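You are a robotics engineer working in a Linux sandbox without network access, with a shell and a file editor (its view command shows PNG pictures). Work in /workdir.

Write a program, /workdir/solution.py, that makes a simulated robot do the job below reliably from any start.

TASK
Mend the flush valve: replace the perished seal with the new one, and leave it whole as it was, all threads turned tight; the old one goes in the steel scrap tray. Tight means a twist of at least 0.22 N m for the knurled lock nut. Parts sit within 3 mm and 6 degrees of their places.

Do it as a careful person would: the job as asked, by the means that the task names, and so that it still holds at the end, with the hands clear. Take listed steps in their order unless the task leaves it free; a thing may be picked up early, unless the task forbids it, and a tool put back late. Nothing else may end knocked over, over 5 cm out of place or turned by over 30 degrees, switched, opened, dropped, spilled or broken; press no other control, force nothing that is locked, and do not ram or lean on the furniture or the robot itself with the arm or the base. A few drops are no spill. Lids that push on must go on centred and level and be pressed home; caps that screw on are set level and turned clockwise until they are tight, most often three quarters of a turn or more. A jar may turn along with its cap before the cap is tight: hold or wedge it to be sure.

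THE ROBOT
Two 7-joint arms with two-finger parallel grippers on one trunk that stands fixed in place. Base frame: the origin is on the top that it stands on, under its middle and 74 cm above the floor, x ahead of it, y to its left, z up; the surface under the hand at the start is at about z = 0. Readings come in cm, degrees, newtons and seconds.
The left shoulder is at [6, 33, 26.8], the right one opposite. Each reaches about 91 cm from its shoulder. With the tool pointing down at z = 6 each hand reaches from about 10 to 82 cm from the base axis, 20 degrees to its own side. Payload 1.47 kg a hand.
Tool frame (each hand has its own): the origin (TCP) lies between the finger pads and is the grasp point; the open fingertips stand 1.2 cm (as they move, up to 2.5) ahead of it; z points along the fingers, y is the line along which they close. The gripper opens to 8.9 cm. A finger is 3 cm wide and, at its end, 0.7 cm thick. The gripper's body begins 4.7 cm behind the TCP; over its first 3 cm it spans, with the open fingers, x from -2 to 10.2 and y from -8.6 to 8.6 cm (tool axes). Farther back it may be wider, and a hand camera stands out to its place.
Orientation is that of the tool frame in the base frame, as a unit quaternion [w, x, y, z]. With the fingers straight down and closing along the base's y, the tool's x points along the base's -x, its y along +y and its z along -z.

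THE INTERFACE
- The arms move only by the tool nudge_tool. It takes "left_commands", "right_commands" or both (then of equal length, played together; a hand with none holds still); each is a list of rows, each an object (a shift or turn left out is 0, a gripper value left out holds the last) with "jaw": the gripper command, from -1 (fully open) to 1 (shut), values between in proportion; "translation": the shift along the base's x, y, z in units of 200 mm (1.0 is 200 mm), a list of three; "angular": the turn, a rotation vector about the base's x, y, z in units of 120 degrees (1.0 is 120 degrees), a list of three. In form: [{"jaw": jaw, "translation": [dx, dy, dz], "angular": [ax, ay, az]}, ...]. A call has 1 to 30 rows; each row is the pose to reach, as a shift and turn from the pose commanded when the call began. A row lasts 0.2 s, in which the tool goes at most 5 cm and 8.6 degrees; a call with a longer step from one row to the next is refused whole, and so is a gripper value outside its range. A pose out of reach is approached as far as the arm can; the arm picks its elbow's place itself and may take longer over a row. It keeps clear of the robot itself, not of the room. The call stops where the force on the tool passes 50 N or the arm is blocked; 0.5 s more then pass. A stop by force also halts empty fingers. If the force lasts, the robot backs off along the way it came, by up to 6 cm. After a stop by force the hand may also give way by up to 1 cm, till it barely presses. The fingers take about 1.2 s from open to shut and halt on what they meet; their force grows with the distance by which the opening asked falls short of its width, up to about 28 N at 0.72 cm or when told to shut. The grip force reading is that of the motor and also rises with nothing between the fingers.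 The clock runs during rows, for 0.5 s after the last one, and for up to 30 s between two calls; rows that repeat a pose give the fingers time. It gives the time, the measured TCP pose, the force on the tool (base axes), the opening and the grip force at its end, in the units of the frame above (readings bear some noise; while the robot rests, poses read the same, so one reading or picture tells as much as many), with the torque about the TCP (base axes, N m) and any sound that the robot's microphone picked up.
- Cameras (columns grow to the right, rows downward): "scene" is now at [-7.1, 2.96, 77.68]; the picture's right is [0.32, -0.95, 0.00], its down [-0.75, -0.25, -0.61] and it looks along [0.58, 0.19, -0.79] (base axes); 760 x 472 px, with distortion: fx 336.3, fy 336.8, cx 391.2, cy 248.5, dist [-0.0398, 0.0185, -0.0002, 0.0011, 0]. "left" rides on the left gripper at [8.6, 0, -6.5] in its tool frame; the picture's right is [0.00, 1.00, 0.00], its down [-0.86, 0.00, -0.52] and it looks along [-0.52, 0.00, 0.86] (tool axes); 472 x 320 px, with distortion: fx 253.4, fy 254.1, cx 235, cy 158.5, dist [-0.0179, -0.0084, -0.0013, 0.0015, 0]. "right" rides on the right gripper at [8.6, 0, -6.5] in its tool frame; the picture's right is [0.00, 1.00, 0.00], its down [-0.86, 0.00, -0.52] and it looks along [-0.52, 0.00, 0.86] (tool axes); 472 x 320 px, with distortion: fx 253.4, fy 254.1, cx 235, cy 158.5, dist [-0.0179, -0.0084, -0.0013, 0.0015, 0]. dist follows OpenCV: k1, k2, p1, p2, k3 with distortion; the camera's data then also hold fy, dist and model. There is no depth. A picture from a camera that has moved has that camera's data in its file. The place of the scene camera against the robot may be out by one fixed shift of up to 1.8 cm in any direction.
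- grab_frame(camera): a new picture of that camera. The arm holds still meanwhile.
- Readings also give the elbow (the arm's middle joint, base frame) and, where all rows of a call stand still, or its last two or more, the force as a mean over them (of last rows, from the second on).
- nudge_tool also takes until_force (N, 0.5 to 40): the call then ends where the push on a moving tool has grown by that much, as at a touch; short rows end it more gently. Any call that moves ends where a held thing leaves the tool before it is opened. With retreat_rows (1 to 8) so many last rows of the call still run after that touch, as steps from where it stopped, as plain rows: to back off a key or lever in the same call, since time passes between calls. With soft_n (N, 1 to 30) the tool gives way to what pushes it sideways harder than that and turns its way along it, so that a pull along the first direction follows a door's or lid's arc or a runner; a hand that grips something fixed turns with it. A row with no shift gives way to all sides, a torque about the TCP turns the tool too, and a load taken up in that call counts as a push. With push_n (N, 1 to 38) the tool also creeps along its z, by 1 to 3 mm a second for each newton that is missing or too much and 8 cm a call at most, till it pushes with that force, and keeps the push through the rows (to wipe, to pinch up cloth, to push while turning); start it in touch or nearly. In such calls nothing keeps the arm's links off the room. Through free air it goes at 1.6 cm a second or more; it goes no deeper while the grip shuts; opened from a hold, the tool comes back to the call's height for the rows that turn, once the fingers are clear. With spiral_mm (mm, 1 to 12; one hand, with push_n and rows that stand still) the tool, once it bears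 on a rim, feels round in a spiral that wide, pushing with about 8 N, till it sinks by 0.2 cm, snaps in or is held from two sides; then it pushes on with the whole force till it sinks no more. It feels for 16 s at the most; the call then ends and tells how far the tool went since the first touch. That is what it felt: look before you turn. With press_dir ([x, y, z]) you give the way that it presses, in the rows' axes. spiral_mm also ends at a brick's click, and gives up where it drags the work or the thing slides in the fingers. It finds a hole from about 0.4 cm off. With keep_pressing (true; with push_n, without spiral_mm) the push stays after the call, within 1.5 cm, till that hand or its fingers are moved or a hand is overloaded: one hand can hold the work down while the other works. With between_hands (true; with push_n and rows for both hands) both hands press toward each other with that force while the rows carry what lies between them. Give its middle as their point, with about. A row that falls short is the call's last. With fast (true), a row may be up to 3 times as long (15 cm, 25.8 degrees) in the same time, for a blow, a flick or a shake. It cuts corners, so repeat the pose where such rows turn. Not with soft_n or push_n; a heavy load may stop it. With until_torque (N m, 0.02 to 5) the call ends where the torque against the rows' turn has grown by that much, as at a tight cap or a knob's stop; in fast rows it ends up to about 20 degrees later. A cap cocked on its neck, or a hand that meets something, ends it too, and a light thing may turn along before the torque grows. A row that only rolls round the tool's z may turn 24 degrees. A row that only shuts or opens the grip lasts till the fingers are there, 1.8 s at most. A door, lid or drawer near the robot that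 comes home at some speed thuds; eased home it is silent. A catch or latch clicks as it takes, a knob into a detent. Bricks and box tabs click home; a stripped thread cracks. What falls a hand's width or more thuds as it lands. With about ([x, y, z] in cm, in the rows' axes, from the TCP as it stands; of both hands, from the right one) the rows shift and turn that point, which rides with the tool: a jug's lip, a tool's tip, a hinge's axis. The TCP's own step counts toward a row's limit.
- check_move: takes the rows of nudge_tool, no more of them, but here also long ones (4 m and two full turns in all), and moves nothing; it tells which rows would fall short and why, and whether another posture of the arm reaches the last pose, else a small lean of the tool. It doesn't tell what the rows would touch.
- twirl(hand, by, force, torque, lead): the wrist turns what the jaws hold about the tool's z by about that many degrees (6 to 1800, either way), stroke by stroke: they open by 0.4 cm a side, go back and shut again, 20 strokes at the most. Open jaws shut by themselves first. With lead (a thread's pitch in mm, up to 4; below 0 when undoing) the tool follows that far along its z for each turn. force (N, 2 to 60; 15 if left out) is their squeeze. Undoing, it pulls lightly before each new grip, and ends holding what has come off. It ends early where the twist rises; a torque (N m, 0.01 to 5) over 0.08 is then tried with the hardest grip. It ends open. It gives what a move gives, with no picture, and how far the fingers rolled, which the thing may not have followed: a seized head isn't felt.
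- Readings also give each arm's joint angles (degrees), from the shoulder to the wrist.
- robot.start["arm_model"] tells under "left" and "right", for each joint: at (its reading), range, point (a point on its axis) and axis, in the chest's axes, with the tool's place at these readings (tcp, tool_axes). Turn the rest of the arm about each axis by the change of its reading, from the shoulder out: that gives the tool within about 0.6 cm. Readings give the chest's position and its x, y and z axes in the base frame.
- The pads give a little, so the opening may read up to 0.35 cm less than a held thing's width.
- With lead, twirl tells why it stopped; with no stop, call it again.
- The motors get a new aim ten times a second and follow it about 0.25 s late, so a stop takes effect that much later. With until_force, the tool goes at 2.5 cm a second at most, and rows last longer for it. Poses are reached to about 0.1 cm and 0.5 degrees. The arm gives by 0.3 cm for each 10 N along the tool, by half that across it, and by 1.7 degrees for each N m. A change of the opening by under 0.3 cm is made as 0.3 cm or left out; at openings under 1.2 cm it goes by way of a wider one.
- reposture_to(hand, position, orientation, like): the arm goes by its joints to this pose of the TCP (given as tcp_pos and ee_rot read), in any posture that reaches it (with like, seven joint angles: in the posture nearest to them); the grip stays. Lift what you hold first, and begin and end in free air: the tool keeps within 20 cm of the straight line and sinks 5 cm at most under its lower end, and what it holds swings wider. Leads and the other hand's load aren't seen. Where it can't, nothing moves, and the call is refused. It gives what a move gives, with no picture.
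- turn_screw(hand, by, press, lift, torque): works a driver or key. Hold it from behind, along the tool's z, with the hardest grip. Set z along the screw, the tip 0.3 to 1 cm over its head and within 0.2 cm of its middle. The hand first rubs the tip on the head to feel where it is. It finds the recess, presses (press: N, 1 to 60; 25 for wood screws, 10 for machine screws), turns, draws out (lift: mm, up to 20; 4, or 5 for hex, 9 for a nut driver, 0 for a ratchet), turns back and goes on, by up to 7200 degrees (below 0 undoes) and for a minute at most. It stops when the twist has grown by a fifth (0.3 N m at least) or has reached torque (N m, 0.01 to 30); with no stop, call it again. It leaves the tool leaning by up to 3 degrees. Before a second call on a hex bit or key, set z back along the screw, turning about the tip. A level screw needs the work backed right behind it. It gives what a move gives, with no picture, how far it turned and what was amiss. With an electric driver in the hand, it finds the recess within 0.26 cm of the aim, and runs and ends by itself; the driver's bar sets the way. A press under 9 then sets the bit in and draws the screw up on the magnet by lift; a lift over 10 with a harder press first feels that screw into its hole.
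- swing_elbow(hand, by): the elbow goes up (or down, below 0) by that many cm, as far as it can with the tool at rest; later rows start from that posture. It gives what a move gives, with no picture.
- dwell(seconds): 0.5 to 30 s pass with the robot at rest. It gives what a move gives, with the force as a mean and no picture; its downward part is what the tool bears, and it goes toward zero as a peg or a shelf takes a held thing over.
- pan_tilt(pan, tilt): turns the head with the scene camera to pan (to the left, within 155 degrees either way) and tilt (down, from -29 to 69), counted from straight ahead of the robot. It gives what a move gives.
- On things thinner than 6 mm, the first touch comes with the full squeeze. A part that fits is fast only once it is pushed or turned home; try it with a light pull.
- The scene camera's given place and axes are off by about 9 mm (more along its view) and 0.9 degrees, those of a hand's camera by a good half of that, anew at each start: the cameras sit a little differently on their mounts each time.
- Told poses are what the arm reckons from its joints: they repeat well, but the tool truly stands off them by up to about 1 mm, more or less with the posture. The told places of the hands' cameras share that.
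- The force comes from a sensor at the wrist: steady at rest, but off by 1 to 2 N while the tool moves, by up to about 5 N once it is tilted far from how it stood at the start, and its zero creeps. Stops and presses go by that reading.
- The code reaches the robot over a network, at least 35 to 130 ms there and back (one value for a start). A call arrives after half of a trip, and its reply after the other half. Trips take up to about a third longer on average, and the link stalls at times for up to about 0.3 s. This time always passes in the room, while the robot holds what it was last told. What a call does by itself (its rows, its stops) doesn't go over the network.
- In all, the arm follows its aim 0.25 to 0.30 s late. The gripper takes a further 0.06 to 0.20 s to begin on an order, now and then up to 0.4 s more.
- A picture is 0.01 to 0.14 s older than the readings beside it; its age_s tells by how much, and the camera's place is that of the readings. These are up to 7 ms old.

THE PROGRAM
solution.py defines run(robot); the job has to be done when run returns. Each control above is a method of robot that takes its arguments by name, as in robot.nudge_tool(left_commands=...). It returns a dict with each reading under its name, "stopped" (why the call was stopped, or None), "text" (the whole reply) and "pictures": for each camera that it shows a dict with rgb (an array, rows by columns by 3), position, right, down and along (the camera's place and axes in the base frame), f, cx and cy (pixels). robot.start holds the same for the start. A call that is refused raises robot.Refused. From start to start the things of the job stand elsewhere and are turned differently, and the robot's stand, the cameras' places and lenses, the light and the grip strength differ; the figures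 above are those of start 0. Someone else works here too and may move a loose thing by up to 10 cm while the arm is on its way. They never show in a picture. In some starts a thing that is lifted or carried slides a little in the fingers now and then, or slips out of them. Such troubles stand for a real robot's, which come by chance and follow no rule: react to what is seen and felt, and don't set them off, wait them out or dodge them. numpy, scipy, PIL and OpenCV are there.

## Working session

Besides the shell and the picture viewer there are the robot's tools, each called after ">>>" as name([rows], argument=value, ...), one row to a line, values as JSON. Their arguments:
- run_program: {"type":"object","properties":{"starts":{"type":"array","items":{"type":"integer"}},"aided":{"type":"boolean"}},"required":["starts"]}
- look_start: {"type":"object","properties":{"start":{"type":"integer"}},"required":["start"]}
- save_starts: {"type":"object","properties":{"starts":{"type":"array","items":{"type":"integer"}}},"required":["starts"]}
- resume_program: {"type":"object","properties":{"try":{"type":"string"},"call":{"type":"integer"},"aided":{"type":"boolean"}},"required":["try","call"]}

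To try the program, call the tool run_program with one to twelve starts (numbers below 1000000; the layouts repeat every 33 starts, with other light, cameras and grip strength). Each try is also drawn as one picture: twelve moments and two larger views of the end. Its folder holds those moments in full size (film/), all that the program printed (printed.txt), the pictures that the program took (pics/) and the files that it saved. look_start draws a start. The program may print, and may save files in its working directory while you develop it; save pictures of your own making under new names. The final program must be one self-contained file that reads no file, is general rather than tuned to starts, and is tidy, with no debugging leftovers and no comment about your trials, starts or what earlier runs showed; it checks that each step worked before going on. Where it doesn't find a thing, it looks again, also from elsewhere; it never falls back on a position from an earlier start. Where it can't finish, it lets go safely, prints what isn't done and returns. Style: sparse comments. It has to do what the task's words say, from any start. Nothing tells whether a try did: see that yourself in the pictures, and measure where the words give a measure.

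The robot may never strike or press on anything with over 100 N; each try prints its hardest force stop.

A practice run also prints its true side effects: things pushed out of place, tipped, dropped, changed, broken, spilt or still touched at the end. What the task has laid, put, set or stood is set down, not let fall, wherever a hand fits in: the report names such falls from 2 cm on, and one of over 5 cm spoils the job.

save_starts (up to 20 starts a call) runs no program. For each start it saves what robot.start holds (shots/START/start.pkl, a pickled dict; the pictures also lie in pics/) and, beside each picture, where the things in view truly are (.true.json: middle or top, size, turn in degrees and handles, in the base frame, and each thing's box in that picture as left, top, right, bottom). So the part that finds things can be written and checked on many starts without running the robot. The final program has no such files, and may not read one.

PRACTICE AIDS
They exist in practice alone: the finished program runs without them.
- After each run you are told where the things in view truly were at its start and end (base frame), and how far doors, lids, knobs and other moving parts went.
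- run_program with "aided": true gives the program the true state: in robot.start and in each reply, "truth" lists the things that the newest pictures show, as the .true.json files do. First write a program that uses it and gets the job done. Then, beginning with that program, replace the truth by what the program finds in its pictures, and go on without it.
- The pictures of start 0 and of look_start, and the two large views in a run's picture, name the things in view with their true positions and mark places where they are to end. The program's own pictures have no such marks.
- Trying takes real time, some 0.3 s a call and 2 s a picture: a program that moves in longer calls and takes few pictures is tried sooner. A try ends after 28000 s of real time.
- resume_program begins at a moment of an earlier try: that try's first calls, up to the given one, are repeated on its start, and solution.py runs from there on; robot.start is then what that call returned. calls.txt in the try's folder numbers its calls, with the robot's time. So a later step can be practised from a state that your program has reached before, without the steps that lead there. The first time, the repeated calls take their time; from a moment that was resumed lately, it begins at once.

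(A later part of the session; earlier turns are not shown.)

```bash
cd /workdir; cat src/c_vision.py; cat dev/log.py dev/show.sh dev/build.sh
```

```text
# Parts as stacked cylinders (radius, bottom, top, colour), at their heights in the whole valve.
BASE = [(4.65, 0.0, 1.2, "grey"), (2.1, 1.2, 3.2, None), (0.42, 3.2, 16.1, None)]
OLD_SEAL = [(2.35, 3.2, 3.7, "plain")]
NEW_SEAL = [(2.35, 3.2, 3.7, "red")]
TUBE = [(2.2, 3.7, 4.2, None), (2.15, 4.2, 7.8, "blue"), (1.2, 7.8, 12.7, "pale")]
HOUSING = [(2.9, 1.2, 5.5, None), (2.9, 5.5, 13.35, "pale"), (1.3, 13.35, 14.4, "pale")]
NUT = [(1.67, 14.4, 16.0, "dark")]
TRAY = (6.5, 5.5, 2.8)


def standing(shape, z=0.0):
    drop = min(c[1] for c in shape) - z
    return [(r, z0 - drop, z1 - drop, colour) for r, z0, z1, colour in shape]


def cast(shape, eye, rays, shrink=0.0):
    """Distance (in ray lengths) to the first cylinder hit, and that cylinder's index or -1."""
    a = rays[..., 0] ** 2 + rays[..., 1] ** 2 + 1e-9
    b = (eye[..., 0] * rays[..., 0] + eye[..., 1] * rays[..., 1]) / a
    c = b * b - (eye[..., 0] ** 2 + eye[..., 1] ** 2) / a
    rise = np.where(np.abs(rays[..., 2]) < 1e-6, 1e-6, rays[..., 2])
    nearest, index = np.full(a.shape, np.inf), np.full(a.shape, -1)
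    for i, (r, z0, z1, _) in enumerate(shape):
        half = np.sqrt(np.maximum(c + (r - shrink) ** 2 / a, 0))
        t0, t1 = (z0 + shrink - eye[..., 2]) / rise, (z1 - shrink - eye[..., 2]) / rise
        enter = np.maximum(-b - half, np.minimum(t0, t1))
        hit = (enter < np.minimum(-b + half, np.maximum(t0, t1))) & (enter < nearest)
        nearest, index = np.where(hit, enter, nearest), np.where(hit, i, index)
    return nearest, index


def ring(radius, z, count):
    a = (np.arange(count) + 0.5) * 2 * np.pi / count
    return np.column_stack([radius * np.cos(a), radius * np.sin(a), np.full(count, z)])


def grid_around(centre, reach, step):
    line = np.arange(-round(reach / step), round(reach / step) + 1) * step
    shifts = np.stack(np.meshgrid(line, line), -1).reshape(-1, 2)
    return np.asarray(centre)[:2] + shifts[norm(shifts) <= reach + 1e-6]


class Palette:
    """A camera's colours, scaled so that grey things have yellowness 0 and the table top has 1."""

    def __init__(self):
        self.samples = np.zeros((0, 3))
        self.grey, self.wood = np.array([5.0, 0.0]), np.array([35.0, 0.08])
        self.tint, self.level = np.array([0.0, 0.0, 0.7]), 130.0

    def learn(self, image):
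        if len(self.samples) > 40000:
            return
        pixels = image[3::6, 3::6].reshape(-1, 3)
        r, g, b = pixels.T
        usable = (g > 40) & (pixels.max(1) < 245) & (np.abs(r - g - 0.7 * (g - b)) < 22) & (g - b > -0.25 * g)
        self.samples = np.vstack([self.samples, pixels[usable]])
        r, g, b = self.samples.T
        terms, yellow = np.column_stack([np.ones(len(g)), g]), g - b
        if len(g) < 300:
            return
        grey, wood = (np.array([v, 0.0]) for v in np.percentile(yellow, [20, 97]))
        for width in (25, 20, 12, 8, 6):
            is_wood = yellow > terms @ (grey + wood) / 2
            near = np.abs(yellow - np.where(is_wood, terms @ wood, terms @ grey)) < width
            if min((near & is_wood).sum(), (near & ~is_wood).sum()) < 60:
                return
            grey, wood = (self.fit_line(g[near & side], yellow[near & side]) for side in (~is_wood, is_wood))
        level = np.median(g[near & is_wood])
        if (wood - grey) @ [1, level] > 17:
            self.grey, self.wood, self.level = grey, wood, level
            self.tint = np.linalg.lstsq(np.column_stack([terms, yellow])[near], (r - g)[near], rcond=None)[0]

    @staticmethod
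    def fit_line(x, y):
        slope = np.cov(x, y)[0, 1] / (x.var() + 150)
        return np.array([y.mean() - slope * x.mean(), slope])

    def classes(self, image):
        r, g, b = np.moveaxis(image, -1, 0)
        grey = self.grey[0] + self.grey[1] * g
        gap = np.maximum(self.wood[0] + self.wood[1] * g - grey, 15)
        yellow = (g - b - grey) / gap
        red = (r - g - self.tint[0] - self.tint[1] * g - self.tint[2] * (g - b)) / gap
        wood = (yellow > 0.62) & (red < 0.25)
        light = g / (np.median(g[wood]) if wood.mean() > 0.03 else self.level)
        plain = (np.abs(red) < 0.45) & (yellow > -0.75) & (yellow < 0.72)
        return {"wood": wood & (light > 0.25), "red": (red > 0.8) & (yellow > -0.3), "blue": yellow < -0.6,
                "dark": plain & (light < 0.55), "grey": plain & (yellow < 0.5), "pale": plain & (light > 0.5),
                "plain": plain & ~wood}


class View:
    """A picture with its camera model; mount holds the camera's measured shift and turn on its bracket."""

    def __init__(self, picture, palette, mount, spheres=(), hulls=()):
        self.picture, self.mount = picture, mount
        self.told = np.array([picture["right"], picture["down"], picture["along"]], float)
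        self.image = cv2.GaussianBlur(picture["rgb"].astype(np.float32), (0, 0), 0.8)
        palette.learn(self.image)
        self.classes = palette.classes(self.image)
        self.robot = np.full(self.image.shape[:2], 1e4, np.float32)
        eye = self.eye()
        for *centre, radius in sorted(map(tuple, spheres), key=lambda s: -norm(s[:3] - eye)):
            ray = centre - eye
            u = np.cross(ray, [0.1, 0.2, 1.0])
            v = np.cross(ray, u)
            self.cover(centre + ring(radius, 0, 12)[:, :2] @ [u / norm(u), v / norm(v)], norm(ray))
        for corners in hulls:
            self.cover(corners, 0.0)

    def cover(self, points, distance):
        uv = self.project(points)
        uv = uv[uv[:, 0] > -1e4]
        if len(uv) > 2:
            cv2.fillConvexPoly(self.robot, cv2.convexHull(uv.astype(np.int32)), float(distance))

    def eye(self, mount=None):
        return self.picture["position"] + (self.mount if mount is None else mount)[:3] @ self.told

    def project(self, points, mount=None):
        mount, pic = self.mount if mount is None else mount, self.picture
        local = (points - self.eye(mount)) @ (turn(mount[3:]) @ self.told).T
        depth = np.maximum(local[..., 2], 1e-3)
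        x, y = local[..., 0] / depth, local[..., 1] / depth
        k1, k2, p1, p2, k3 = pic.get("dist", np.zeros(5))
        r2 = np.minimum(x * x + y * y, 4.0)
        gain = 1 + r2 * (k1 + r2 * (k2 + r2 * k3))
        uv = np.stack([pic["f"] * (x * gain + 2 * p1 * x * y + p2 * (r2 + 2 * x * x)) + pic["cx"],
                       pic.get("fy", pic["f"]) * (y * gain + 2 * p2 * x * y + p1 * (r2 + 2 * y * y)) + pic["cy"]], -1)
        uv[r2 >= 4.0] = -1e4
        return uv

    def pixels(self, points):
        """Index of each point's pixel, and whether the point is in the picture and not behind the robot."""
        u, v = np.moveaxis(np.rint(self.project(points)).astype(int), -1, 0)
        rows, columns = self.robot.shape
        index = v.clip(0, rows - 1), u.clip(0, columns - 1)
        inside = (u == index[1]) & (v == index[0])
        return index, inside & (self.robot[index] > norm(points - self.eye()))

    def on_table(self, points):
        eye = self.eye()
        return eye + (points - eye) * eye[2] / (eye[2] - points[..., 2:])

    def colour_score(self, groups, index, seen):
        score, count = 0.0, 0
        for colour, member in groups:
            counted = member & seen
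            total = member.sum(-1)
            doubt = 0.25 * (total - counted.sum(-1))
            hits = (self.classes[colour][index] & counted).sum(-1)
            share = (hits + 0.3 * doubt) / (counted.sum(-1) + doubt + 1e-6)
            score, count = score + np.log(share + 0.02) * (total > 2), count + (total > 2)
        return np.exp(score / np.maximum(count, 1))

    def find(self, shape, places, z=0.0):
        """Score from 0 to 1 for the shape standing at each place, by its colours and the table around it."""
        eye, scores = self.eye(), np.zeros(len(places))
        bases = np.column_stack([places, np.full(len(places), z)])
        r, z0, z1, key = max((c for c in shape if c[3] and c[0] > 1.5), key=lambda c: c[2])
        index, seen = self.pixels(bases[:, None] + ring(0.75 * r, z1, 8))
        hits = (self.classes[key][index] & seen).sum(1)
        halo = self.pixels(bases[:, None] + ring(max(c[0] for c in shape) + 1.5, shape[0][1], 8))[0]
        chosen = np.flatnonzero((hits >= 3) & (self.classes["wood"][halo].sum(1) >= 2))
        if not len(chosen):
            return scores
        bases = bases[chosen]
        margin = max(0.8, 3.5 * np.median(norm(bases - eye)) / self.picture["f"])
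        pattern = []
        for r, z0, z1, colour in shape:
            if colour:
                pattern += [ring(0.55 * r, z1, 8), ring(0.8 * r, z1, 16), ring(r + margin, z0, 16), ring(r + 2.0, z0, 16)]
                pattern += [ring(k, h, 10) for h in np.arange(z1, z0, -2.0) for k in (0.7 * r, r + margin)]
        points = bases[:, None] + np.vstack(pattern)
        origin, rays = (eye - bases)[:, None], points - eye
        label = cast(shape, origin, rays)[1]
        outside = cast(shape, origin, rays, -0.6 * margin)[1] < 0
        index, seen = self.pixels(points)
        groups = [(colour, np.isin(label, [i for i, c in enumerate(shape) if c[3] == colour]))
                  for colour in {c[3] for c in shape if c[3]}]
        seen &= ~outside | (self.robot[index] >= 1e4)
        scores[chosen] = self.colour_score(groups + [("wood", outside)], index, seen)
        return scores

    def find_tray(self, places, room):
        """Best score, middle and turn of the steel tray among the places."""
        a, b, height = TRAY
        bases = np.column_stack([places, np.full(len(places), height)])
        index, seen = self.pixels(bases[:, None] + ring(3.5, 0, 8))
        halo = self.pixels(bases[:, None] + ring(11, 0, 12))[0]
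        bases = bases[((self.classes["plain"][index] & seen).sum(1) >= 6) & (self.classes["wood"][halo].sum(1) >= 4)]
        if not len(bases):
            return 0.0, None, 0.0
        square = ring(1, 0, 40)
        square /= np.abs(square).max(1, keepdims=True)
        yaws, scores = np.arange(0, 180, 10), []
        for yaw in yaws:
            inner, rim, outer = (square * [a + m, b + m, 0] @ turn(yaw * UP).T for m in (-3.0, -0.7, 0.9))
            facing = ((self.eye() - bases[:, None] - outer) * outer).sum(-1) > 0
            points = np.concatenate([bases[:, None] + np.vstack([inner[::2], rim]),
                                     bases[:, None] + outer - height * facing[..., None] * UP], 1)
            outside = np.broadcast_to(np.arange(100) >= 60, points.shape[:2])
            index, seen = self.pixels(points)
            seen &= ~outside | (room.beyond(self.on_table(points)) < -2.5)
            scores.append(self.colour_score([("plain", ~outside), ("wood", outside)], index, seen))
        scores = np.array(scores)
        best = scores.max(0)
        top = best.argmax()
        plateau = (best > best[top] - 0.02) & (norm(bases - bases[top]) < 3)
        return best[top] ** 2, bases[plateau, :2].mean(0), float(yaws[scores[:, top].argmax()])

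    def outline(self, shape, base):
        """Visible rims and flanks of the shape, as points from its base with their normals in the picture."""
        eye = self.eye() - base
        points, tangents = [], []
        for r, z0, z1, colour in shape:
            for z in (z0, z1):
                if not any(c[0] == r and z in c[1:3] and c[1:3] != (z0, z1) for c in shape):
                    points.append(ring(r, z, 16 + int(16 * r)))
                    tangents.append(np.cross(UP, points[-1]) / r)
            for side in (-1, 1):
                a = np.arctan2(eye[1], eye[0]) + side * np.arccos(min(1, r / norm(eye[:2])))
                points.append(np.array([at([r * np.cos(a), r * np.sin(a)], z) for z in np.arange(z0 + 0.2, z1, 0.4)]))
                tangents.append(np.tile(UP, (len(points[-1]), 1)))
        points, tangents = np.vstack(points), np.vstack(tangents)
        keep = (cast(shape, eye, points - eye, 0.02)[0] > 1) & self.pixels(base + points)[1]
        points, tangents = points[keep], tangents[keep]
        along = self.project(base + points + 0.05 * tangents) - self.project(base + points)
        return points, along[:, ::-1] * [1, -1] / (norm(along)[:, None] + 1e-9)

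    def contrast(self, uv, normals):
        ahead, behind = (cv2.remap(self.image, (uv + k * normals).astype(np.float32), None, cv2.INTER_LINEAR,
                                   borderMode=cv2.BORDER_REPLICATE) for k in (0.8, -0.8))
        step = ahead - behind
        mean = step.mean(-1, keepdims=True)
        return norm(mean + 2.5 * (step - mean)) / ((ahead + behind).mean(-1) / 2 + 60)

    def snap(self, shape, base, reach):
        """The place within reach where the shape's outline lies best on the picture's edges, and how well."""
        for span, step in ((reach, 0.08), (0.08, 0.02)):
            points, normals = self.outline(shape, base)
            if len(points) < 20:
                return base, 0.0
            trials = np.array([at(xy, base[2]) for xy in grid_around(base, span, step)])
            scores = np.tanh(self.contrast(self.project(trials[:, None] + points), normals) / 0.15).mean(1)
            base = trials[scores.argmax()]
        return base, scores.max()

    def edges(self, shape, base, reach):
        """Outline points with the nearest strong edge of each, and a weight."""
        points, normals = self.outline(shape, base)
        uv, shifts = self.project(base + points), np.arange(-reach, reach + 0.01, 0.2)
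        contrast = self.contrast(uv[:, None] + shifts[:, None] * normals[:, None], normals[:, None])
        peak = (contrast * (1 - 0.3 * (shifts / reach) ** 2)).argmax(1)
        weight = np.tanh(contrast.max(1) / 0.12) * (peak > 0) * (peak < len(shifts) - 1)
        return points, uv + shifts[peak, None] * normals, normals, weight


def calibrate(views, shape, place):
    """Fits the shape's place and the mount of the one camera that took all the views."""
    mount = views[0].mount
    for round_number, reach in enumerate((2.5, 2.5, 2.0, 1.5)):
        if round_number == 0:
            found = [v.edges(shape, v.snap(shape, at(place, 0), 1.5)[0], reach) for v in views]
        else:
            found = [v.edges(shape, at(place, 0), reach) for v in views]

        def misfit(x):
            gaps = [w * ((v.project(at(x, 0) + points, x[2:]) - uv) * normals).sum(1)
                    for v, (points, uv, normals, w) in zip(views, found)]
            gaps = np.concatenate(gaps)
            return np.concatenate([gaps / (1 + gaps ** 2 / 0.5) ** 0.25, 3.0 * x[2:]])

        fit = optimize.least_squares(misfit, np.concatenate([place, mount]), max_nfev=20)
        place, mount[:] = fit.x[:2], fit.x[2:]
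    return place, float(np.sqrt(np.mean(fit.fun ** 2)))


import pickle, sys, time, traceback, os
REPLAY = None
UPTO = None


class Logger:
    SHORT = {'flush valve base': 'base', 'new seal': 'new', 'overflow tube': 'tube', 'valve housing': 'hous',
             'knurled lock nut': 'nut', 'perished seal': 'old', 'scrap': 'tray', 'seal board': 'board'}

    def __init__(s, robot):
        s.r, s.Refused, s.start = robot, robot.Refused, robot.start
        s.record, s.old, s.truth, s.job = [], [], {}, None
        s.file = open('log.txt', 'w')
        if REPLAY:
            s.start, old = pickle.load(open(REPLAY[0], 'rb'))
            s.old = old[:REPLAY[1]]
        s.state = dict(s.start)
        s.cpu = time.process_time()
        s.note(s.start)

    def say(s, *a):
        print(*a, file=s.file, flush=True)

    def note(s, rep):
        t = rep.get('truth') or []
        if isinstance(t, dict): t = t.get('things', [])
        out = []
        for x in t:
            n = s.SHORT.get(x['name'])
            if n:
                v = (x.get('centre') or x.get('top'), x.get('yaw'), x.get('tilt'))
                if s.truth.get(n) != v: out.append(f'{n}{v[0]}/{v[1]}' + (f'/tilt{v[2]}' if v[2] else ''))
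                s.truth[n] = v
        if out: s.say('      TRUE', *out)

    def __getattr__(s, name):
        def call(**kw):
            cpu = time.process_time() - s.cpu
            names = [f.name for f in traceback.extract_stack()[:-1]]
            names = [n for n in names[names.index('mend') + 1 if 'mend' in names else 0:] if n not in ('call', 'rows', 'shift')]
            n = len(s.record)
            try:
                if n < len(s.old):
                    assert s.old[n][0] == name, (n, name, s.old[n][0])
                    rep = s.old[n][2]
                    if isinstance(rep, str): raise s.Refused(rep)
                else:
                    rep = getattr(s.r, name)(**kw)
            except s.Refused as e:
                s.record.append((name, kw, str(e)))
                s.say(n + 1, '.'.join(names), 'REFUSED', str(e)[:300])
                s.cpu = time.process_time()
                raise
            s.record.append((name, kw, rep))
            s.state.update(rep)
            h = kw.get('hand') or ('left' if 'left_commands' in kw else 'right' if 'right_commands' in kw else kw.get('camera'))
            line = f"{n + 1} t={s.state['time']:.1f}" + (f' cpu={cpu:.1f}' if cpu > 0.3 else '') + ' ' + '.'.join(names)
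            if name in ('nudge_tool', 'reposture_to'):
                g = lambda k, f: '[' + ' '.join(f % v for v in s.state[h + '_' + k]) + ']'
                line += f" {h[0].upper()} p{g('tcp_pos', '%.2f')} az{azimuth_of(from_quat(s.state[h + '_ee_rot'])):.0f} F{g('force', '%.1f')} Mz{s.state[h + '_moment'][2]:.3f} w{s.state[h + '_opening']:.2f}"
                if name == 'reposture_to': line += f" q{g('joint angles', '%.0f')}"
            elif h: line += ' ' + h
            extra = [l for l in rep['text'].split('\n') if l.strip() and not l.startswith(('left', 'right', 'chest', 'head', 'time', 'hardest', 'stops so'))]
            if name != 'grab_frame' and extra: line += ' >> ' + ' | '.join(extra)[:200]
            s.say(line)
            s.note(rep)
            s.cpu = time.process_time()
            return rep
        return call


def traced(name, show):
    inner = getattr(Job, name)

    def outer(self, *a, **k):
        r = inner(self, *a, **k)
        self.robot.say('    *', name, show(self, r, *a))
        return r
    outer.__code__ = outer.__code__.replace(co_name='call')
    setattr(Job, name, outer)


R2 = lambda v: None if v is None else np.round(v, 2).tolist()
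traced('locate', lambda j, r, t, *a: (t.name, r, R2(t.place)))
traced('spot', lambda j, r, *a: [(t.name[:5], round(float(b), 2), R2(t.place)) for t, b in j.score.items()])
traced('measure_valve', lambda j, r, *a: (R2(j.valve.place), R2(j.mounts[j.hand])))
traced('choose_arm', lambda j, r, *a: j.hand)
real_run, real_calibrate = run, calibrate


def run(robot):
    log = Logger(robot)

    def calibrate(views, shape, place):
        r = real_calibrate(views, shape, place)
        log.say('    * calibrate', R2(place), '->', R2(r[0]), round(r[1], 3), R2(views[0].mount))
        return r
    globals()['calibrate'] = calibrate
    if UPTO:
        inner = getattr(Job, UPTO)

        def stop(self, *a):
            inner(self, *a)
            raise SystemExit
        setattr(Job, UPTO, stop)
    t0 = time.time()
    try:
        real_run(log)
    except SystemExit:
        print('stopped after', UPTO)
    except Exception:
        print(traceback.format_exc()[-1500:])
        log.say(traceback.format_exc())
    finally:
        print('calls', len(log.record), 'sim', log.state['time'], 'real', round(time.time() - t0))
        pickle.dump((log.start, log.record), open('replay.pkl', 'wb'))
#!/bin/bash
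# compact view of a log
grep -v '\* spot' $1/log.txt | grep -v '\.look ' | sed -e 's/stand_over_part.stand_over.enter.//; s/stand_over.enter.//; s/\* locate/loc/; s/      TRUE/  T/; s/ q\[.*\]//; s/>> stopped: //' | cut -c1-${W:-150} | sed -n "${2:-1},${3:-9999}p"
#!/bin/bash
cd /workdir; cat src/[a-z]_*.py "$@" > solution.py; python3 -m py_compile solution.py && wc -l solution.py
```

```bash
cd /workdir; W=130 dev/show.sh runs/023_start0 170 330
```

```text
    loc ('valve', True, [48.5, 24.93])
122 t=204.2 refit.thread_on.move L p[49.26 25.21 19.14] az-150 F[-0.8 0.5 -0.4] Mz0.080 w4.52
  T new[48.5, 24.8, 17.7]/-165.0
123 t=204.9 refit.thread_on.move L p[49.25 25.24 18.51] az-150 F[-1.1 0.4 -0.6] Mz0.090 w4.52
  T new[48.5, 24.8, 17.1]/-165.0
124 t=206.7 refit.thread_on.lower.move L p[49.21 25.24 16.94] az-150 F[-0.9 0.3 -0.8] Mz0.070 w4.52
  T new[48.4, 24.8, 15.5]/-165.0
125 t=210.7 refit.thread_on.lower.move L p[49.21 25.26 8.49] az-150 F[-0.9 0.2 -0.9] Mz0.070 w4.52
  T new[48.4, 24.8, 7.1]/-165.0
126 t=213.7 refit.thread_on.lower.move L p[49.21 25.28 4.88] az-150 F[-1.4 0.4 0.4] Mz0.080 w4.52 >> stopped in row 12 (left hand)
  T new[48.4, 24.8, 3.5]/-165.0
127 t=214.7 refit.thread_on.lower.move L p[49.21 25.29 4.88] az-150 F[-1.0 0.4 0.0] Mz0.070 w4.52 >> stopped in row 2 (left hand):
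128 t=215.7 refit.thread_on.lower.move L p[49.22 25.29 4.88] az-150 F[-1.1 0.4 -0.1] Mz0.070 w4.52 >> stopped in row 2 (left hand)
129 t=216.7 refit.thread_on.lower.move L p[49.22 25.30 4.88] az-150 F[-0.9 0.5 -0.3] Mz0.060 w4.52 >> stopped in row 2 (left hand)
130 t=218.5 refit.let_go L p[49.22 25.30 4.88] az-150 F[-0.7 0.3 -0.9] Mz0.060 w5.95
131 t=220.1 refit.let_go.move L p[49.18 25.27 21.55] az-150 F[-1.0 0.3 -1.0] Mz0.070 w5.95
132 t=221.6 refit.move L p[48.55 24.89 21.62] az-150 F[-0.3 0.3 -0.4] Mz-0.010 w5.95
    loc ('valve', True, [48.48, 24.75])
134 t=223.9 cpu=0.3 take.travel L p[32.98 10.47 14.51] az-120 F[0.1 0.1 -0.3] Mz0.000 w5.95
    loc ('overflow tube', True, [32.99, 10.45])
136 t=225.3 take.move L p[32.96 10.50 12.99] az-120 F[0.0 0.0 0.0] Mz-0.010 w4.37
137 t=226.1 take.move L p[33.01 10.44 12.58] az-120 F[0.1 0.1 -0.1] Mz0.000 w4.37
138 t=227.9 take.lower.move L p[33.00 10.43 9.45] az-120 F[0.1 0.0 0.0] Mz0.000 w4.37
139 t=229.2 take.grip L p[32.97 10.45 9.41] az-120 F[-0.1 0.1 -0.1] Mz0.000 w2.39
  T tube[33.0, 10.4, 4.5]/175.0
140 t=231.4 take.lift.move L p[32.95 10.47 27.42] az-120 F[0.2 -0.2 -0.9] Mz-0.010 w2.39
  T tube[32.9, 10.4, 22.5]/175.0
141 t=233.8 refit.travel L p[58.05 27.26 27.84] az-75 F[0.0 0.1 -0.7] Mz0.000 w2.39
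  T tube[58.1, 27.2, 22.9]/-140.0
    loc ('valve', True, [48.46, 24.79])
143 t=235.8 refit.thread_on.move L p[48.58 24.86 26.87] az-75 F[0.0 0.1 -0.6] Mz-0.010 w2.39
  T tube[48.6, 24.8, 21.9]/-140.0
144 t=236.6 refit.thread_on.move L p[48.52 24.65 26.39] az-75 F[0.0 0.1 -0.6] Mz0.000 w2.39
  T tube[48.5, 24.6, 21.5]/-140.0/tilt1
145 t=238.4 refit.thread_on.lower.move L p[48.46 24.72 24.76] az-75 F[0.0 0.4 -0.7] Mz-0.010 w2.39
  T tube[48.5, 24.7, 19.8]/-140.0/tilt1
146 t=242.2 refit.thread_on.lower.move L p[48.47 24.70 16.86] az-75 F[-0.2 1.0 -0.2] Mz-0.010 w2.39
  T base[48.5, 24.7, 8.1]/-140.0 tube[48.5, 24.6, 12.0]/-140.0
147 t=245.3 refit.thread_on.lower.move L p[48.52 24.74 13.12] az-75 F[-0.5 0.0 0.7] Mz0.000 w2.39 >> stopped in row 12 (left hand)
  T new[48.5, 24.8, 3.5]/-165.0 tube[48.5, 24.7, 8.2]/-140.0
148 t=246.4 refit.thread_on.lower.move L p[48.53 24.73 13.12] az-75 F[-0.5 -0.1 0.5] Mz0.010 w2.39 >> stopped in row 2 (left hand)
149 t=247.5 refit.thread_on.lower.move L p[48.53 24.73 13.12] az-75 F[-0.3 -0.3 0.3] Mz0.000 w2.39 >> stopped in row 2 (left hand)
  T base[48.5, 24.7, 8.1]/-141.0
150 t=248.5 refit.thread_on.lower.move L p[48.52 24.73 13.12] az-75 F[-0.2 -0.2 0.4] Mz0.000 w2.39 >> stopped in row 2 (left hand)
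151 t=250.5 refit.let_go L p[48.52 24.73 13.12] az-75 F[0.3 -0.1 0.0] Mz0.000 w3.69
  T tube[48.5, 24.6, 8.2]/-140.0
152 t=251.7 refit.let_go.move L p[48.43 24.71 21.59] az-75 F[0.1 0.0 -0.1] Mz0.000 w3.69
153 t=252.4 refit.move L p[48.58 24.75 21.60] az-75 F[0.0 0.2 0.0] Mz-0.010 w3.69
    loc ('valve', True, [48.56, 24.73])
155 t=254.9 take.travel L p[60.01 12.17 18.81] az-60 F[0.1 0.1 -0.2] Mz-0.010 w3.69
    loc ('housing', True, [60.05, 12.04])
157 t=257.1 take.move L p[60.06 11.85 17.22] az-60 F[0.0 0.1 0.1] Mz-0.020 w7.72
158 t=257.9 take.move L p[60.05 12.14 16.83] az-60 F[0.1 -0.1 -0.3] Mz-0.010 w7.72
159 t=260.2 take.lower.move L p[60.07 12.07 12.32] az-60 F[0.1 -0.1 -0.2] Mz-0.010 w7.72
160 t=262.1 take.grip L p[60.06 12.07 12.38] az-60 F[0.3 0.1 0.1] Mz-0.010 w5.77
  T hous[60.1, 12.0, 6.6]/-156.0
161 t=264.3 take.lift.move L p[60.00 12.03 30.24] az-60 F[0.1 0.0 -1.2] Mz-0.010 w5.77
  T hous[60.0, 12.0, 24.5]/-156.0
162 t=265.6 refit.travel L p[55.54 31.85 30.68] az-45 F[0.0 0.1 -0.7] Mz0.000 w5.77
  T hous[55.6, 31.8, 24.9]/-141.0
    loc ('valve', True, [48.56, 24.65])
164 t=266.9 refit.thread_on.move L p[48.59 24.67 29.86] az-45 F[0.0 0.2 -0.5] Mz0.000 w5.77
  T hous[48.7, 24.7, 24.1]/-141.0
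165 t=267.7 refit.thread_on.move L p[48.63 24.68 29.29] az-45 F[0.1 -0.1 -0.6] Mz-0.010 w5.77
  T hous[48.7, 24.7, 23.5]/-141.0
166 t=269.5 refit.thread_on.lower.move L p[48.65 24.69 27.67] az-45 F[0.1 0.0 -0.6] Mz-0.010 w5.77
  T hous[48.7, 24.7, 21.9]/-141.0
167 t=274.2 refit.thread_on.lower.move L p[48.61 24.74 17.24] az-45 F[0.1 0.2 -0.8] Mz0.000 w5.77
  T hous[48.6, 24.7, 11.5]/-141.0
168 t=277.2 refit.thread_on.lower.move L p[48.53 24.71 13.58] az-45 F[-0.5 0.2 0.5] Mz0.000 w5.77 >> stopped in row 12 (left hand)
  T base[48.5, 24.7, 8.1]/-140.0 hous[48.5, 24.7, 7.8]/-141.0
169 t=278.2 refit.thread_on.lower.move L p[48.56 24.71 13.57] az-45 F[-0.2 0.4 0.0] Mz0.000 w5.77 >> stopped in row 2 (left hand):
  T hous[48.6, 24.7, 7.8]/-141.0
170 t=279.2 refit.thread_on.lower.move L p[48.56 24.71 13.58] az-45 F[-0.5 0.2 0.4] Mz-0.010 w5.77 >> stopped in row 2 (left hand)
171 t=280.2 refit.thread_on.lower.move L p[48.57 24.70 13.58] az-45 F[-0.9 0.0 0.3] Mz-0.020 w5.77 >> stopped in row 2 (left hand)
172 t=282.2 refit.let_go L p[48.57 24.70 13.57] az-45 F[0.1 -0.1 -0.2] Mz-0.010 w7.07
173 t=283.4 refit.let_go.move L p[48.53 24.70 21.60] az-45 F[0.0 0.0 -0.4] Mz0.010 w7.07
174 t=284.1 refit.move L p[48.71 24.75 21.60] az-45 F[0.0 0.1 -0.1] Mz-0.010 w7.07
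    loc ('valve', True, [48.62, 24.75])
176 t=285.8 take.travel L p[45.21 8.43 14.47] az-45 F[0.3 0.0 -0.3] Mz-0.010 w7.07
177 t=286.9 take.travel L p[44.97 8.98 7.09] az-45 F[0.2 0.1 0.0] Mz-0.010 w7.07
    loc ('lock nut', True, [45.18, 8.86])
179 t=288.3 take.move L p[45.23 8.83 5.62] az-45 F[0.0 0.0 -0.2] Mz0.000 w5.28
180 t=289.0 take.move L p[45.16 8.85 5.08] az-45 F[0.0 0.0 -0.2] Mz0.000 w5.28
181 t=290.6 take.lower.move L p[45.16 8.83 2.70] az-45 F[-0.1 0.2 -0.1] Mz-0.010 w5.28
182 t=291.9 take.grip L p[45.14 8.84 2.68] az-45 F[-0.1 0.1 0.0] Mz0.000 w3.28
  T nut[45.1, 8.9, 0.8]/-34.0
183 t=294.1 take.lift.move L p[45.15 8.87 20.60] az-45 F[-0.1 -0.1 -0.2] Mz0.000 w3.28
  T nut[45.1, 8.9, 18.7]/-34.0
184 t=296.2 screw_on.travel L p[48.67 24.63 21.61] az-30 F[0.2 0.1 -0.3] Mz0.000 w3.28
  T nut[48.7, 24.6, 19.7]/-19.0
  T nut[48.6, 24.6, 19.7]/-19.0
    loc ('valve', True, [48.58, 24.71])
186 t=297.9 screw_on.thread_on.move L p[48.61 24.84 20.08] az-30 F[0.0 0.0 -0.3] Mz-0.010 w3.28
  T nut[48.6, 24.9, 18.2]/-19.0/tilt1
187 t=298.8 screw_on.thread_on.move L p[48.57 24.79 19.57] az-30 F[-0.4 0.0 -0.4] Mz-0.010 w3.28
  T nut[48.5, 24.8, 17.7]/-19.0
188 t=300.7 screw_on.thread_on.lower.move L p[48.52 24.78 18.01] az-30 F[-0.2 0.2 -1.7] Mz-0.010 w3.28
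  T base[48.5, 24.8, 8.1]/-140.0 new[48.5, 24.9, 3.5]/-165.0 tube[48.5, 24.8, 8.2]/-140.0 hous[48.5, 24.8, 7.8]/-141.0 nut[48.5, 2
189 t=301.7 screw_on.thread_on.lower.move L p[48.65 24.75 18.02] az-30 F[-0.9 0.2 -0.1] Mz-0.020 w3.28 >> stopped in row 2 (left h
  T base[48.6, 24.8, 8.1]/-140.0 tube[48.6, 24.7, 8.2]/-140.0 hous[48.6, 24.8, 7.8]/-141.0 nut[48.6, 24.8, 16.1]/-19.0/tilt1
190 t=302.5 screw_on L p[48.56 24.76 18.08] az-30 F[0.0 0.0 -2.7] Mz-0.010 w3.28
  T base[48.5, 24.8, 8.2]/-140.0 new[48.5, 24.9, 3.6]/-165.0 tube[48.5, 24.8, 8.3]/-140.0 hous[48.5, 24.8, 7.9]/-141.0 nut[48.5, 2
191 t=306.3 screw_on.roll L p[48.51 24.77 17.90] az0 F[0.2 -0.1 -2.6] Mz-0.010 w3.28
  T base[48.5, 24.8, 8.1]/-146.0 new[48.4, 24.9, 3.5]/-171.0 tube[48.4, 24.8, 8.3]/-146.0 hous[48.5, 24.9, 7.9]/-147.0 nut[48.5, 2
192 t=310.3 screw_on.wind_back.roll L p[48.70 24.80 17.99] az-30 F[0.0 0.0 -0.2] Mz0.000 w4.39
  T new[48.5, 24.9, 3.5]/-170.0 tube[48.5, 24.7, 8.2]/-145.0 hous[48.6, 24.8, 7.8]/-146.0
193 t=311.6 screw_on.wind_back.grip L p[48.70 24.78 18.00] az-30 F[-0.3 -0.4 0.1] Mz0.000 w3.28
  T tube[48.5, 24.8, 8.2]/-145.0 hous[48.6, 24.9, 7.8]/-146.0 nut[48.6, 24.8, 16.0]/12.0
194 t=315.4 screw_on.roll L p[48.79 24.78 18.02] az0 F[2.2 -0.9 1.9] Mz0.020 w3.28
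  T base[48.9, 24.7, 8.2]/-161.0/tilt2 new[49.1, 24.7, 3.6]/174.0/tilt2 tube[48.9, 24.7, 8.4]/-161.0/tilt2 hous[49.0, 24.7, 8.0]/-
195 t=319.6 screw_on.wind_back.roll L p[48.51 24.75 17.64] az-20 F[0.2 0.2 -0.3] Mz-0.010 w4.37
  T base[49.2, 24.7, 8.1]/-161.0 new[49.3, 24.7, 3.5]/174.0 tube[49.2, 24.6, 8.2]/-161.0 hous[49.3, 24.7, 7.8]/-161.0 nut[49.2, 24
196 t=321.4 screw_on.wind_back.grip L p[48.52 24.78 17.67] az-20 F[0.3 1.1 0.3] Mz0.000 w3.35
  T base[49.2, 24.6, 8.1]/-161.0 new[49.2, 24.7, 3.5]/174.0 tube[49.2, 24.5, 8.2]/-161.0 hous[49.3, 24.6, 7.8]/-161.0 nut[49.2, 24
197 t=325.9 screw_on.roll L p[48.51 24.64 17.61] az0 F[-0.7 -0.1 2.9] Mz-0.020 w3.35
  T base[49.0, 24.7, 8.2]/-178.0/tilt2 new[48.9, 24.7, 3.6]/158.0/tilt2 tube[49.0, 24.6, 8.3]/-177.0/tilt2 hous[49.0, 24.7, 7.9]/-
198 t=330.3 screw_on.wind_back.roll L p[48.61 24.87 17.46] az-20 F[0.0 0.1 -0.2] Mz-0.020 w4.37
  T base[48.8, 24.7, 8.1]/-178.0 new[48.8, 24.8, 3.5]/158.0 tube[48.7, 24.6, 8.2]/-177.0 hous[48.7, 24.7, 7.8]/-178.0 nut[48.8, 24
199 t=331.7 screw_on.wind_back.grip L p[48.61 24.85 17.47] az-20 F[-0.3 -0.9 0.2] Mz-0.010 w3.33
  T tube[48.7, 24.7, 8.2]/-177.0 hous[48.8, 24.7, 7.8]/-178.0 nut[48.8, 24.8, 15.7]/63.0
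200 t=335.6 screw_on.roll L p[48.63 24.86 17.31] az0 F[-0.2 -1.1 0.1] Mz-0.040 w3.33
  T base[48.8, 24.8, 8.1]/-178.0 new[48.8, 24.9, 3.5]/157.0 tube[48.8, 24.8, 8.2]/-178.0 hous[48.8, 24.8, 7.8]/-178.0 nut[48.8, 24
201 t=340.0 screw_on.wind_back.roll L p[48.63 24.75 17.48] az-20 F[0.0 0.2 -0.3] Mz-0.010 w4.45
  T base[48.7, 24.9, 8.1]/-179.0 new[48.8, 24.9, 3.5]/156.0 tube[48.7, 24.8, 8.2]/-179.0 hous[48.7, 24.8, 7.8]/-179.0 nut[48.7, 24
202 t=341.1 screw_on.wind_back.grip L p[48.64 24.78 17.50] az-20 F[0.5 1.0 0.8] Mz0.000 w3.28
  T base[48.7, 24.8, 8.1]/-179.0 new[48.8, 24.9, 3.5]/157.0 tube[48.7, 24.7, 8.2]/-179.0 nut[48.7, 24.7, 15.6]/83.0
203 t=345.1 screw_on.roll L p[48.65 24.67 17.33] az0 F[1.0 -0.3 0.3] Mz0.020 w3.28
  T base[48.8, 24.7, 8.1]/178.0 new[48.8, 24.8, 3.5]/154.0 tube[48.7, 24.7, 8.2]/179.0 hous[48.7, 24.7, 7.8]/178.0 nut[48.7, 24.7,
204 t=349.3 screw_on.wind_back.roll L p[48.62 24.79 17.33] az-20 F[0.1 0.3 -0.2] Mz-0.010 w4.37
  T nut[48.8, 24.7, 15.4]/103.0
205 t=350.7 screw_on.wind_back.grip L p[48.64 24.81 17.33] az-20 F[0.1 0.4 0.0] Mz-0.010 w3.35
206 t=357.1 screw_on.roll L p[48.63 24.80 17.19] az16 F[0.3 -1.3 -0.1] Mz-0.020 w3.35
  T base[48.8, 24.8, 8.1]/178.0 tube[48.7, 24.7, 8.2]/178.0 hous[48.7, 24.8, 7.8]/178.0 nut[48.8, 24.8, 15.3]/140.0
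207 t=361.2 screw_on.wind_back.roll L p[48.59 24.75 17.17] az-24 F[0.1 0.1 -0.3] Mz0.000 w4.37
  T base[48.7, 24.9, 8.1]/178.0 new[48.8, 25.0, 3.5]/153.0 tube[48.7, 24.8, 8.2]/178.0 hous[48.7, 24.9, 7.8]/177.0 nut[48.7, 24.9,
208 t=363.1 screw_on.wind_back.grip L p[48.62 24.81 17.32] az-24 F[0.4 1.4 1.1] Mz0.000 w3.28
  T base[48.7, 24.8, 8.1]/178.0 new[48.8, 24.9, 3.5]/153.0 hous[48.7, 24.8, 7.8]/177.0 nut[48.7, 24.8, 15.3]/140.0
209 t=367.6 screw_on.roll L p[48.79 24.64 17.19] az126 F[-0.3 -0.1 0.7] Mz0.030 w3.25 >> stopped in row 20 (left hand): the torque
  T base[48.8, 24.7, 8.1]/177.0 new[48.8, 24.8, 3.5]/153.0 tube[48.7, 24.6, 8.2]/177.0 hous[48.7, 24.7, 7.8]/177.0 nut[48.8, 24.7,
210 t=370.4 screw_on.wind_back.roll L p[48.67 24.74 17.10] az-24 F[-0.2 0.3 -0.2] Mz0.000 w4.37
211 t=371.6 screw_on.wind_back.grip L p[48.66 24.74 17.09] az-24 F[0.0 0.6 -0.1] Mz0.000 w3.25
212 t=372.6 screw_on.tighten L p[48.75 24.72 17.12] az-24 F[-7.0 1.4 19.4] Mz-0.040 w3.25
  T tube[48.8, 24.6, 8.2]/177.0 hous[48.8, 24.7, 7.8]/177.0 nut[48.9, 24.7, 15.2]/-71.0
213 t=373.5 screw_on.tighten.roll L p[48.92 24.89 17.11] az-28 F[-3.2 4.5 17.6] Mz0.080 w3.25
  T base[49.0, 24.9, 8.1]/173.0 new[49.0, 25.0, 3.5]/149.0 tube[48.9, 24.8, 8.2]/173.0 hous[49.0, 24.9, 7.8]/173.0 nut[49.0, 24.8,
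214 t=374.5 screw_on.tighten.roll L p[49.12 24.91 17.11] az-32 F[0.2 4.0 16.1] Mz0.150 w3.25
  T base[49.2, 24.9, 8.1]/170.0 new[49.3, 25.0, 3.5]/145.0 tube[49.2, 24.8, 8.2]/170.0 hous[49.2, 24.9, 7.8]/170.0 nut[49.2, 24.9,
215 t=375.6 screw_on.tighten.roll L p[49.16 24.93 17.09] az-36 F[-0.9 3.5 18.1] Mz0.280 w3.25
  T base[49.3, 24.9, 8.1]/169.0 new[49.3, 24.9, 3.5]/145.0 tube[49.2, 24.8, 8.2]/169.0 hous[49.2, 24.9, 7.8]/169.0 nut[49.3, 24.9,
216 t=376.6 screw_on.tighten.roll L p[49.20 24.94 17.08] az-39 F[0.4 3.7 19.1] Mz0.330 w3.25
  T base[49.3, 24.9, 8.0]/168.0 new[49.4, 24.9, 3.4]/144.0 tube[49.3, 24.8, 8.2]/169.0 hous[49.3, 24.9, 7.8]/168.0 nut[49.3, 24.9,
217 t=377.6 screw_on.tighten.roll L p[49.23 24.92 17.07] az-43 F[0.6 3.2 19.3] Mz0.290 w3.25
  T base[49.3, 24.8, 8.0]/168.0 new[49.4, 24.9, 3.4]/143.0 tube[49.3, 24.8, 8.2]/168.0 hous[49.3, 24.8, 7.8]/167.0 nut[49.3, 24.8,
218 t=378.6 screw_on.tighten.roll L p[49.27 24.89 17.04] az-47 F[1.0 2.6 18.5] Mz0.390 w3.25
  T base[49.4, 24.8, 8.0]/166.0 new[49.4, 24.9, 3.4]/142.0 tube[49.3, 24.8, 8.2]/167.0 hous[49.4, 24.8, 7.8]/166.0 nut[49.4, 24.8,
219 t=379.3 screw_on.tighten L p[48.81 24.82 17.04] az-48 F[0.4 0.4 3.8] Mz-0.030 w3.25
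  T base[48.9, 24.7, 8.1]/165.0 new[49.0, 24.8, 3.5]/141.0 tube[48.9, 24.7, 8.2]/166.0 hous[48.9, 24.7, 7.8]/165.0 nut[48.9, 24.7,
220 t=380.5 screw_on.grip L p[48.66 24.77 16.74] az-48 F[0.1 0.3 -0.1] Mz-0.010 w5.28
  T base[48.9, 24.7, 8.1]/166.0
221 t=381.5 screw_on.move L p[48.63 24.76 21.60] az-48 F[0.2 0.3 -0.3] Mz-0.010 w5.28
```

```bash
cd /workdir; ls runs | tr '\n' ' '; ls runs/023_start15; grep -n -E 'unscrew|TRUE' runs/023_start15/log.txt | tail -32 | cut -c1-170; grep -l twirl runs/*/calls.txt | tr '\n' ' '
```

```text
003_start0 004_start0 005_start0 006_start0 007_start0 008_start0 009_start0 010_start0 011_start0 012_start0 013_start0 014_start0 015_start0 016_start0 017_start0 018_start12 018_start16 018_start2 018_start29 019_start17 020_start17 021_start0 021_start1 021_start17 021_start27 022_start10 022_start11 022_start12 022_start13 022_start2 022_start3 022_start4 022_start5 022_start6 022_start7 022_start8 022_start9 023_start0 023_start15 023_start17 calls.txt
film
film.png
log.txt
pics
printed.txt
replay.pkl
solution.py
1:      TRUE base[21.1, -23.6, 8.1]/-127.0 hous[21.1, -23.6, 7.8]/-127.0 nut[21.1, -23.6, 15.2]/-127.0 old[21.1, -23.6, 3.5]/-127.0 tray[13.4, 10.4, 0.4]/-68.0 board[13.8
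5:      TRUE new[13.8, -51.9, 2.3]/-119.0 tube[21.1, -23.6, 8.2]/-127.0
48:28 t=39.6 cpu=0.8 unscrew.reach_nut.stand_over.enter.travel R p[21.14 -23.45 21.62] az150 F[-0.2 -0.1 0.0] Mz0.000 w8.88 q[11 -69 15 164 14 84 45]
49:29 t=39.6 unscrew.reach_nut.stand_over.locate.look right
51:30 t=41.1 unscrew.reach_nut.move R p[21.13 -23.63 19.58] az150 F[0.2 0.1 0.4] Mz0.000 w5.28
52:31 t=42.7 unscrew.reach_nut.lower.move R p[21.15 -23.61 17.13] az150 F[-0.4 0.0 0.0] Mz0.000 w5.28
53:32 t=44.1 unscrew.reach_nut.grip R p[21.14 -23.59 17.13] az150 F[-0.3 0.1 1.0] Mz0.010 w3.32
54:33 t=47.8 unscrew.roll R p[21.11 -23.52 17.09] az-162 F[-0.3 0.2 0.4] Mz0.000 w3.24
55:      TRUE base[21.1, -23.5, 8.3]/-123.0 tube[21.1, -23.5, 8.4]/-123.0 hous[21.1, -23.5, 8.0]/-123.0 nut[21.1, -23.5, 15.4]/-87.0 old[21.1, -23.5, 3.7]/-123.0
56:34 t=50.9 unscrew.roll R p[21.18 -23.57 17.19] az20 F[-0.1 -0.1 -2.8] Mz0.000 w3.24
57:      TRUE base[21.1, -23.6, 8.3]/-107.0 tube[21.1, -23.6, 8.4]/-107.0 hous[21.1, -23.6, 8.0]/-107.0 nut[21.1, -23.6, 15.5]/95.0 old[21.0, -23.5, 3.7]/-107.0
58:35 t=54.1 unscrew.wind_back.roll R p[21.09 -23.48 17.29] az140 F[-0.4 -0.2 0.3] Mz-0.010 w4.36
59:      TRUE base[21.0, -23.5, 8.1]/-107.0 tube[21.0, -23.5, 8.2]/-107.0 hous[21.0, -23.5, 7.8]/-107.0 nut[21.0, -23.5, 15.3]/95.0 old[21.0, -23.5, 3.5]/-107.0
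60:36 t=56.3 unscrew.wind_back.grip R p[21.07 -23.50 17.30] az140 F[-1.1 -1.2 2.6] Mz-0.010 w3.24
61:37 t=59.8 unscrew.roll R p[21.24 -23.48 17.43] az28 F[-1.4 -2.3 10.6] Mz-0.030 w3.24
62:      TRUE base[21.2, -23.5, 8.1]/-105.0 tube[21.2, -23.5, 8.2]/-105.0 hous[21.2, -23.5, 7.8]/-105.0 nut[21.2, -23.5, 15.4]/-17.0 old[21.2, -23.5, 3.5]/-105.0
63:38 t=64.0 unscrew.wind_back.roll R p[20.98 -23.53 16.64] az68 F[-0.3 0.1 0.3] Mz-0.010 w4.36
64:39 t=65.2 unscrew.wind_back.grip R p[21.01 -23.53 16.67] az68 F[1.2 0.0 0.5] Mz-0.010 w3.32
65:      TRUE base[21.1, -23.5, 8.1]/-105.0/tilt1 tube[21.1, -23.5, 8.3]/-105.0/tilt1 hous[21.1, -23.5, 7.9]/-105.0/tilt1 nut[21.0, -23.4, 15.4]/-17.0/tilt1 old[21.1, -23
66:40 t=66.7 unscrew.roll R p[21.00 -23.49 16.63] az98 F[1.3 1.3 -0.5] Mz-0.010 w3.32
67:      TRUE base[21.0, -23.4, 8.1]/-103.0 tube[21.0, -23.4, 8.2]/-103.0 hous[21.0, -23.4, 7.8]/-103.0 nut[21.0, -23.4, 15.4]/13.0 old[21.0, -23.4, 3.5]/-103.0
68:41 unscrew.wind_back.roll REFUSED row 2 steps farther than a row can; nothing moved
77:    self.unscrew()
79:  File "solution.py", line 1219, in unscrew
runs/005_start0/calls.txt runs/007_start0/calls.txt 
```

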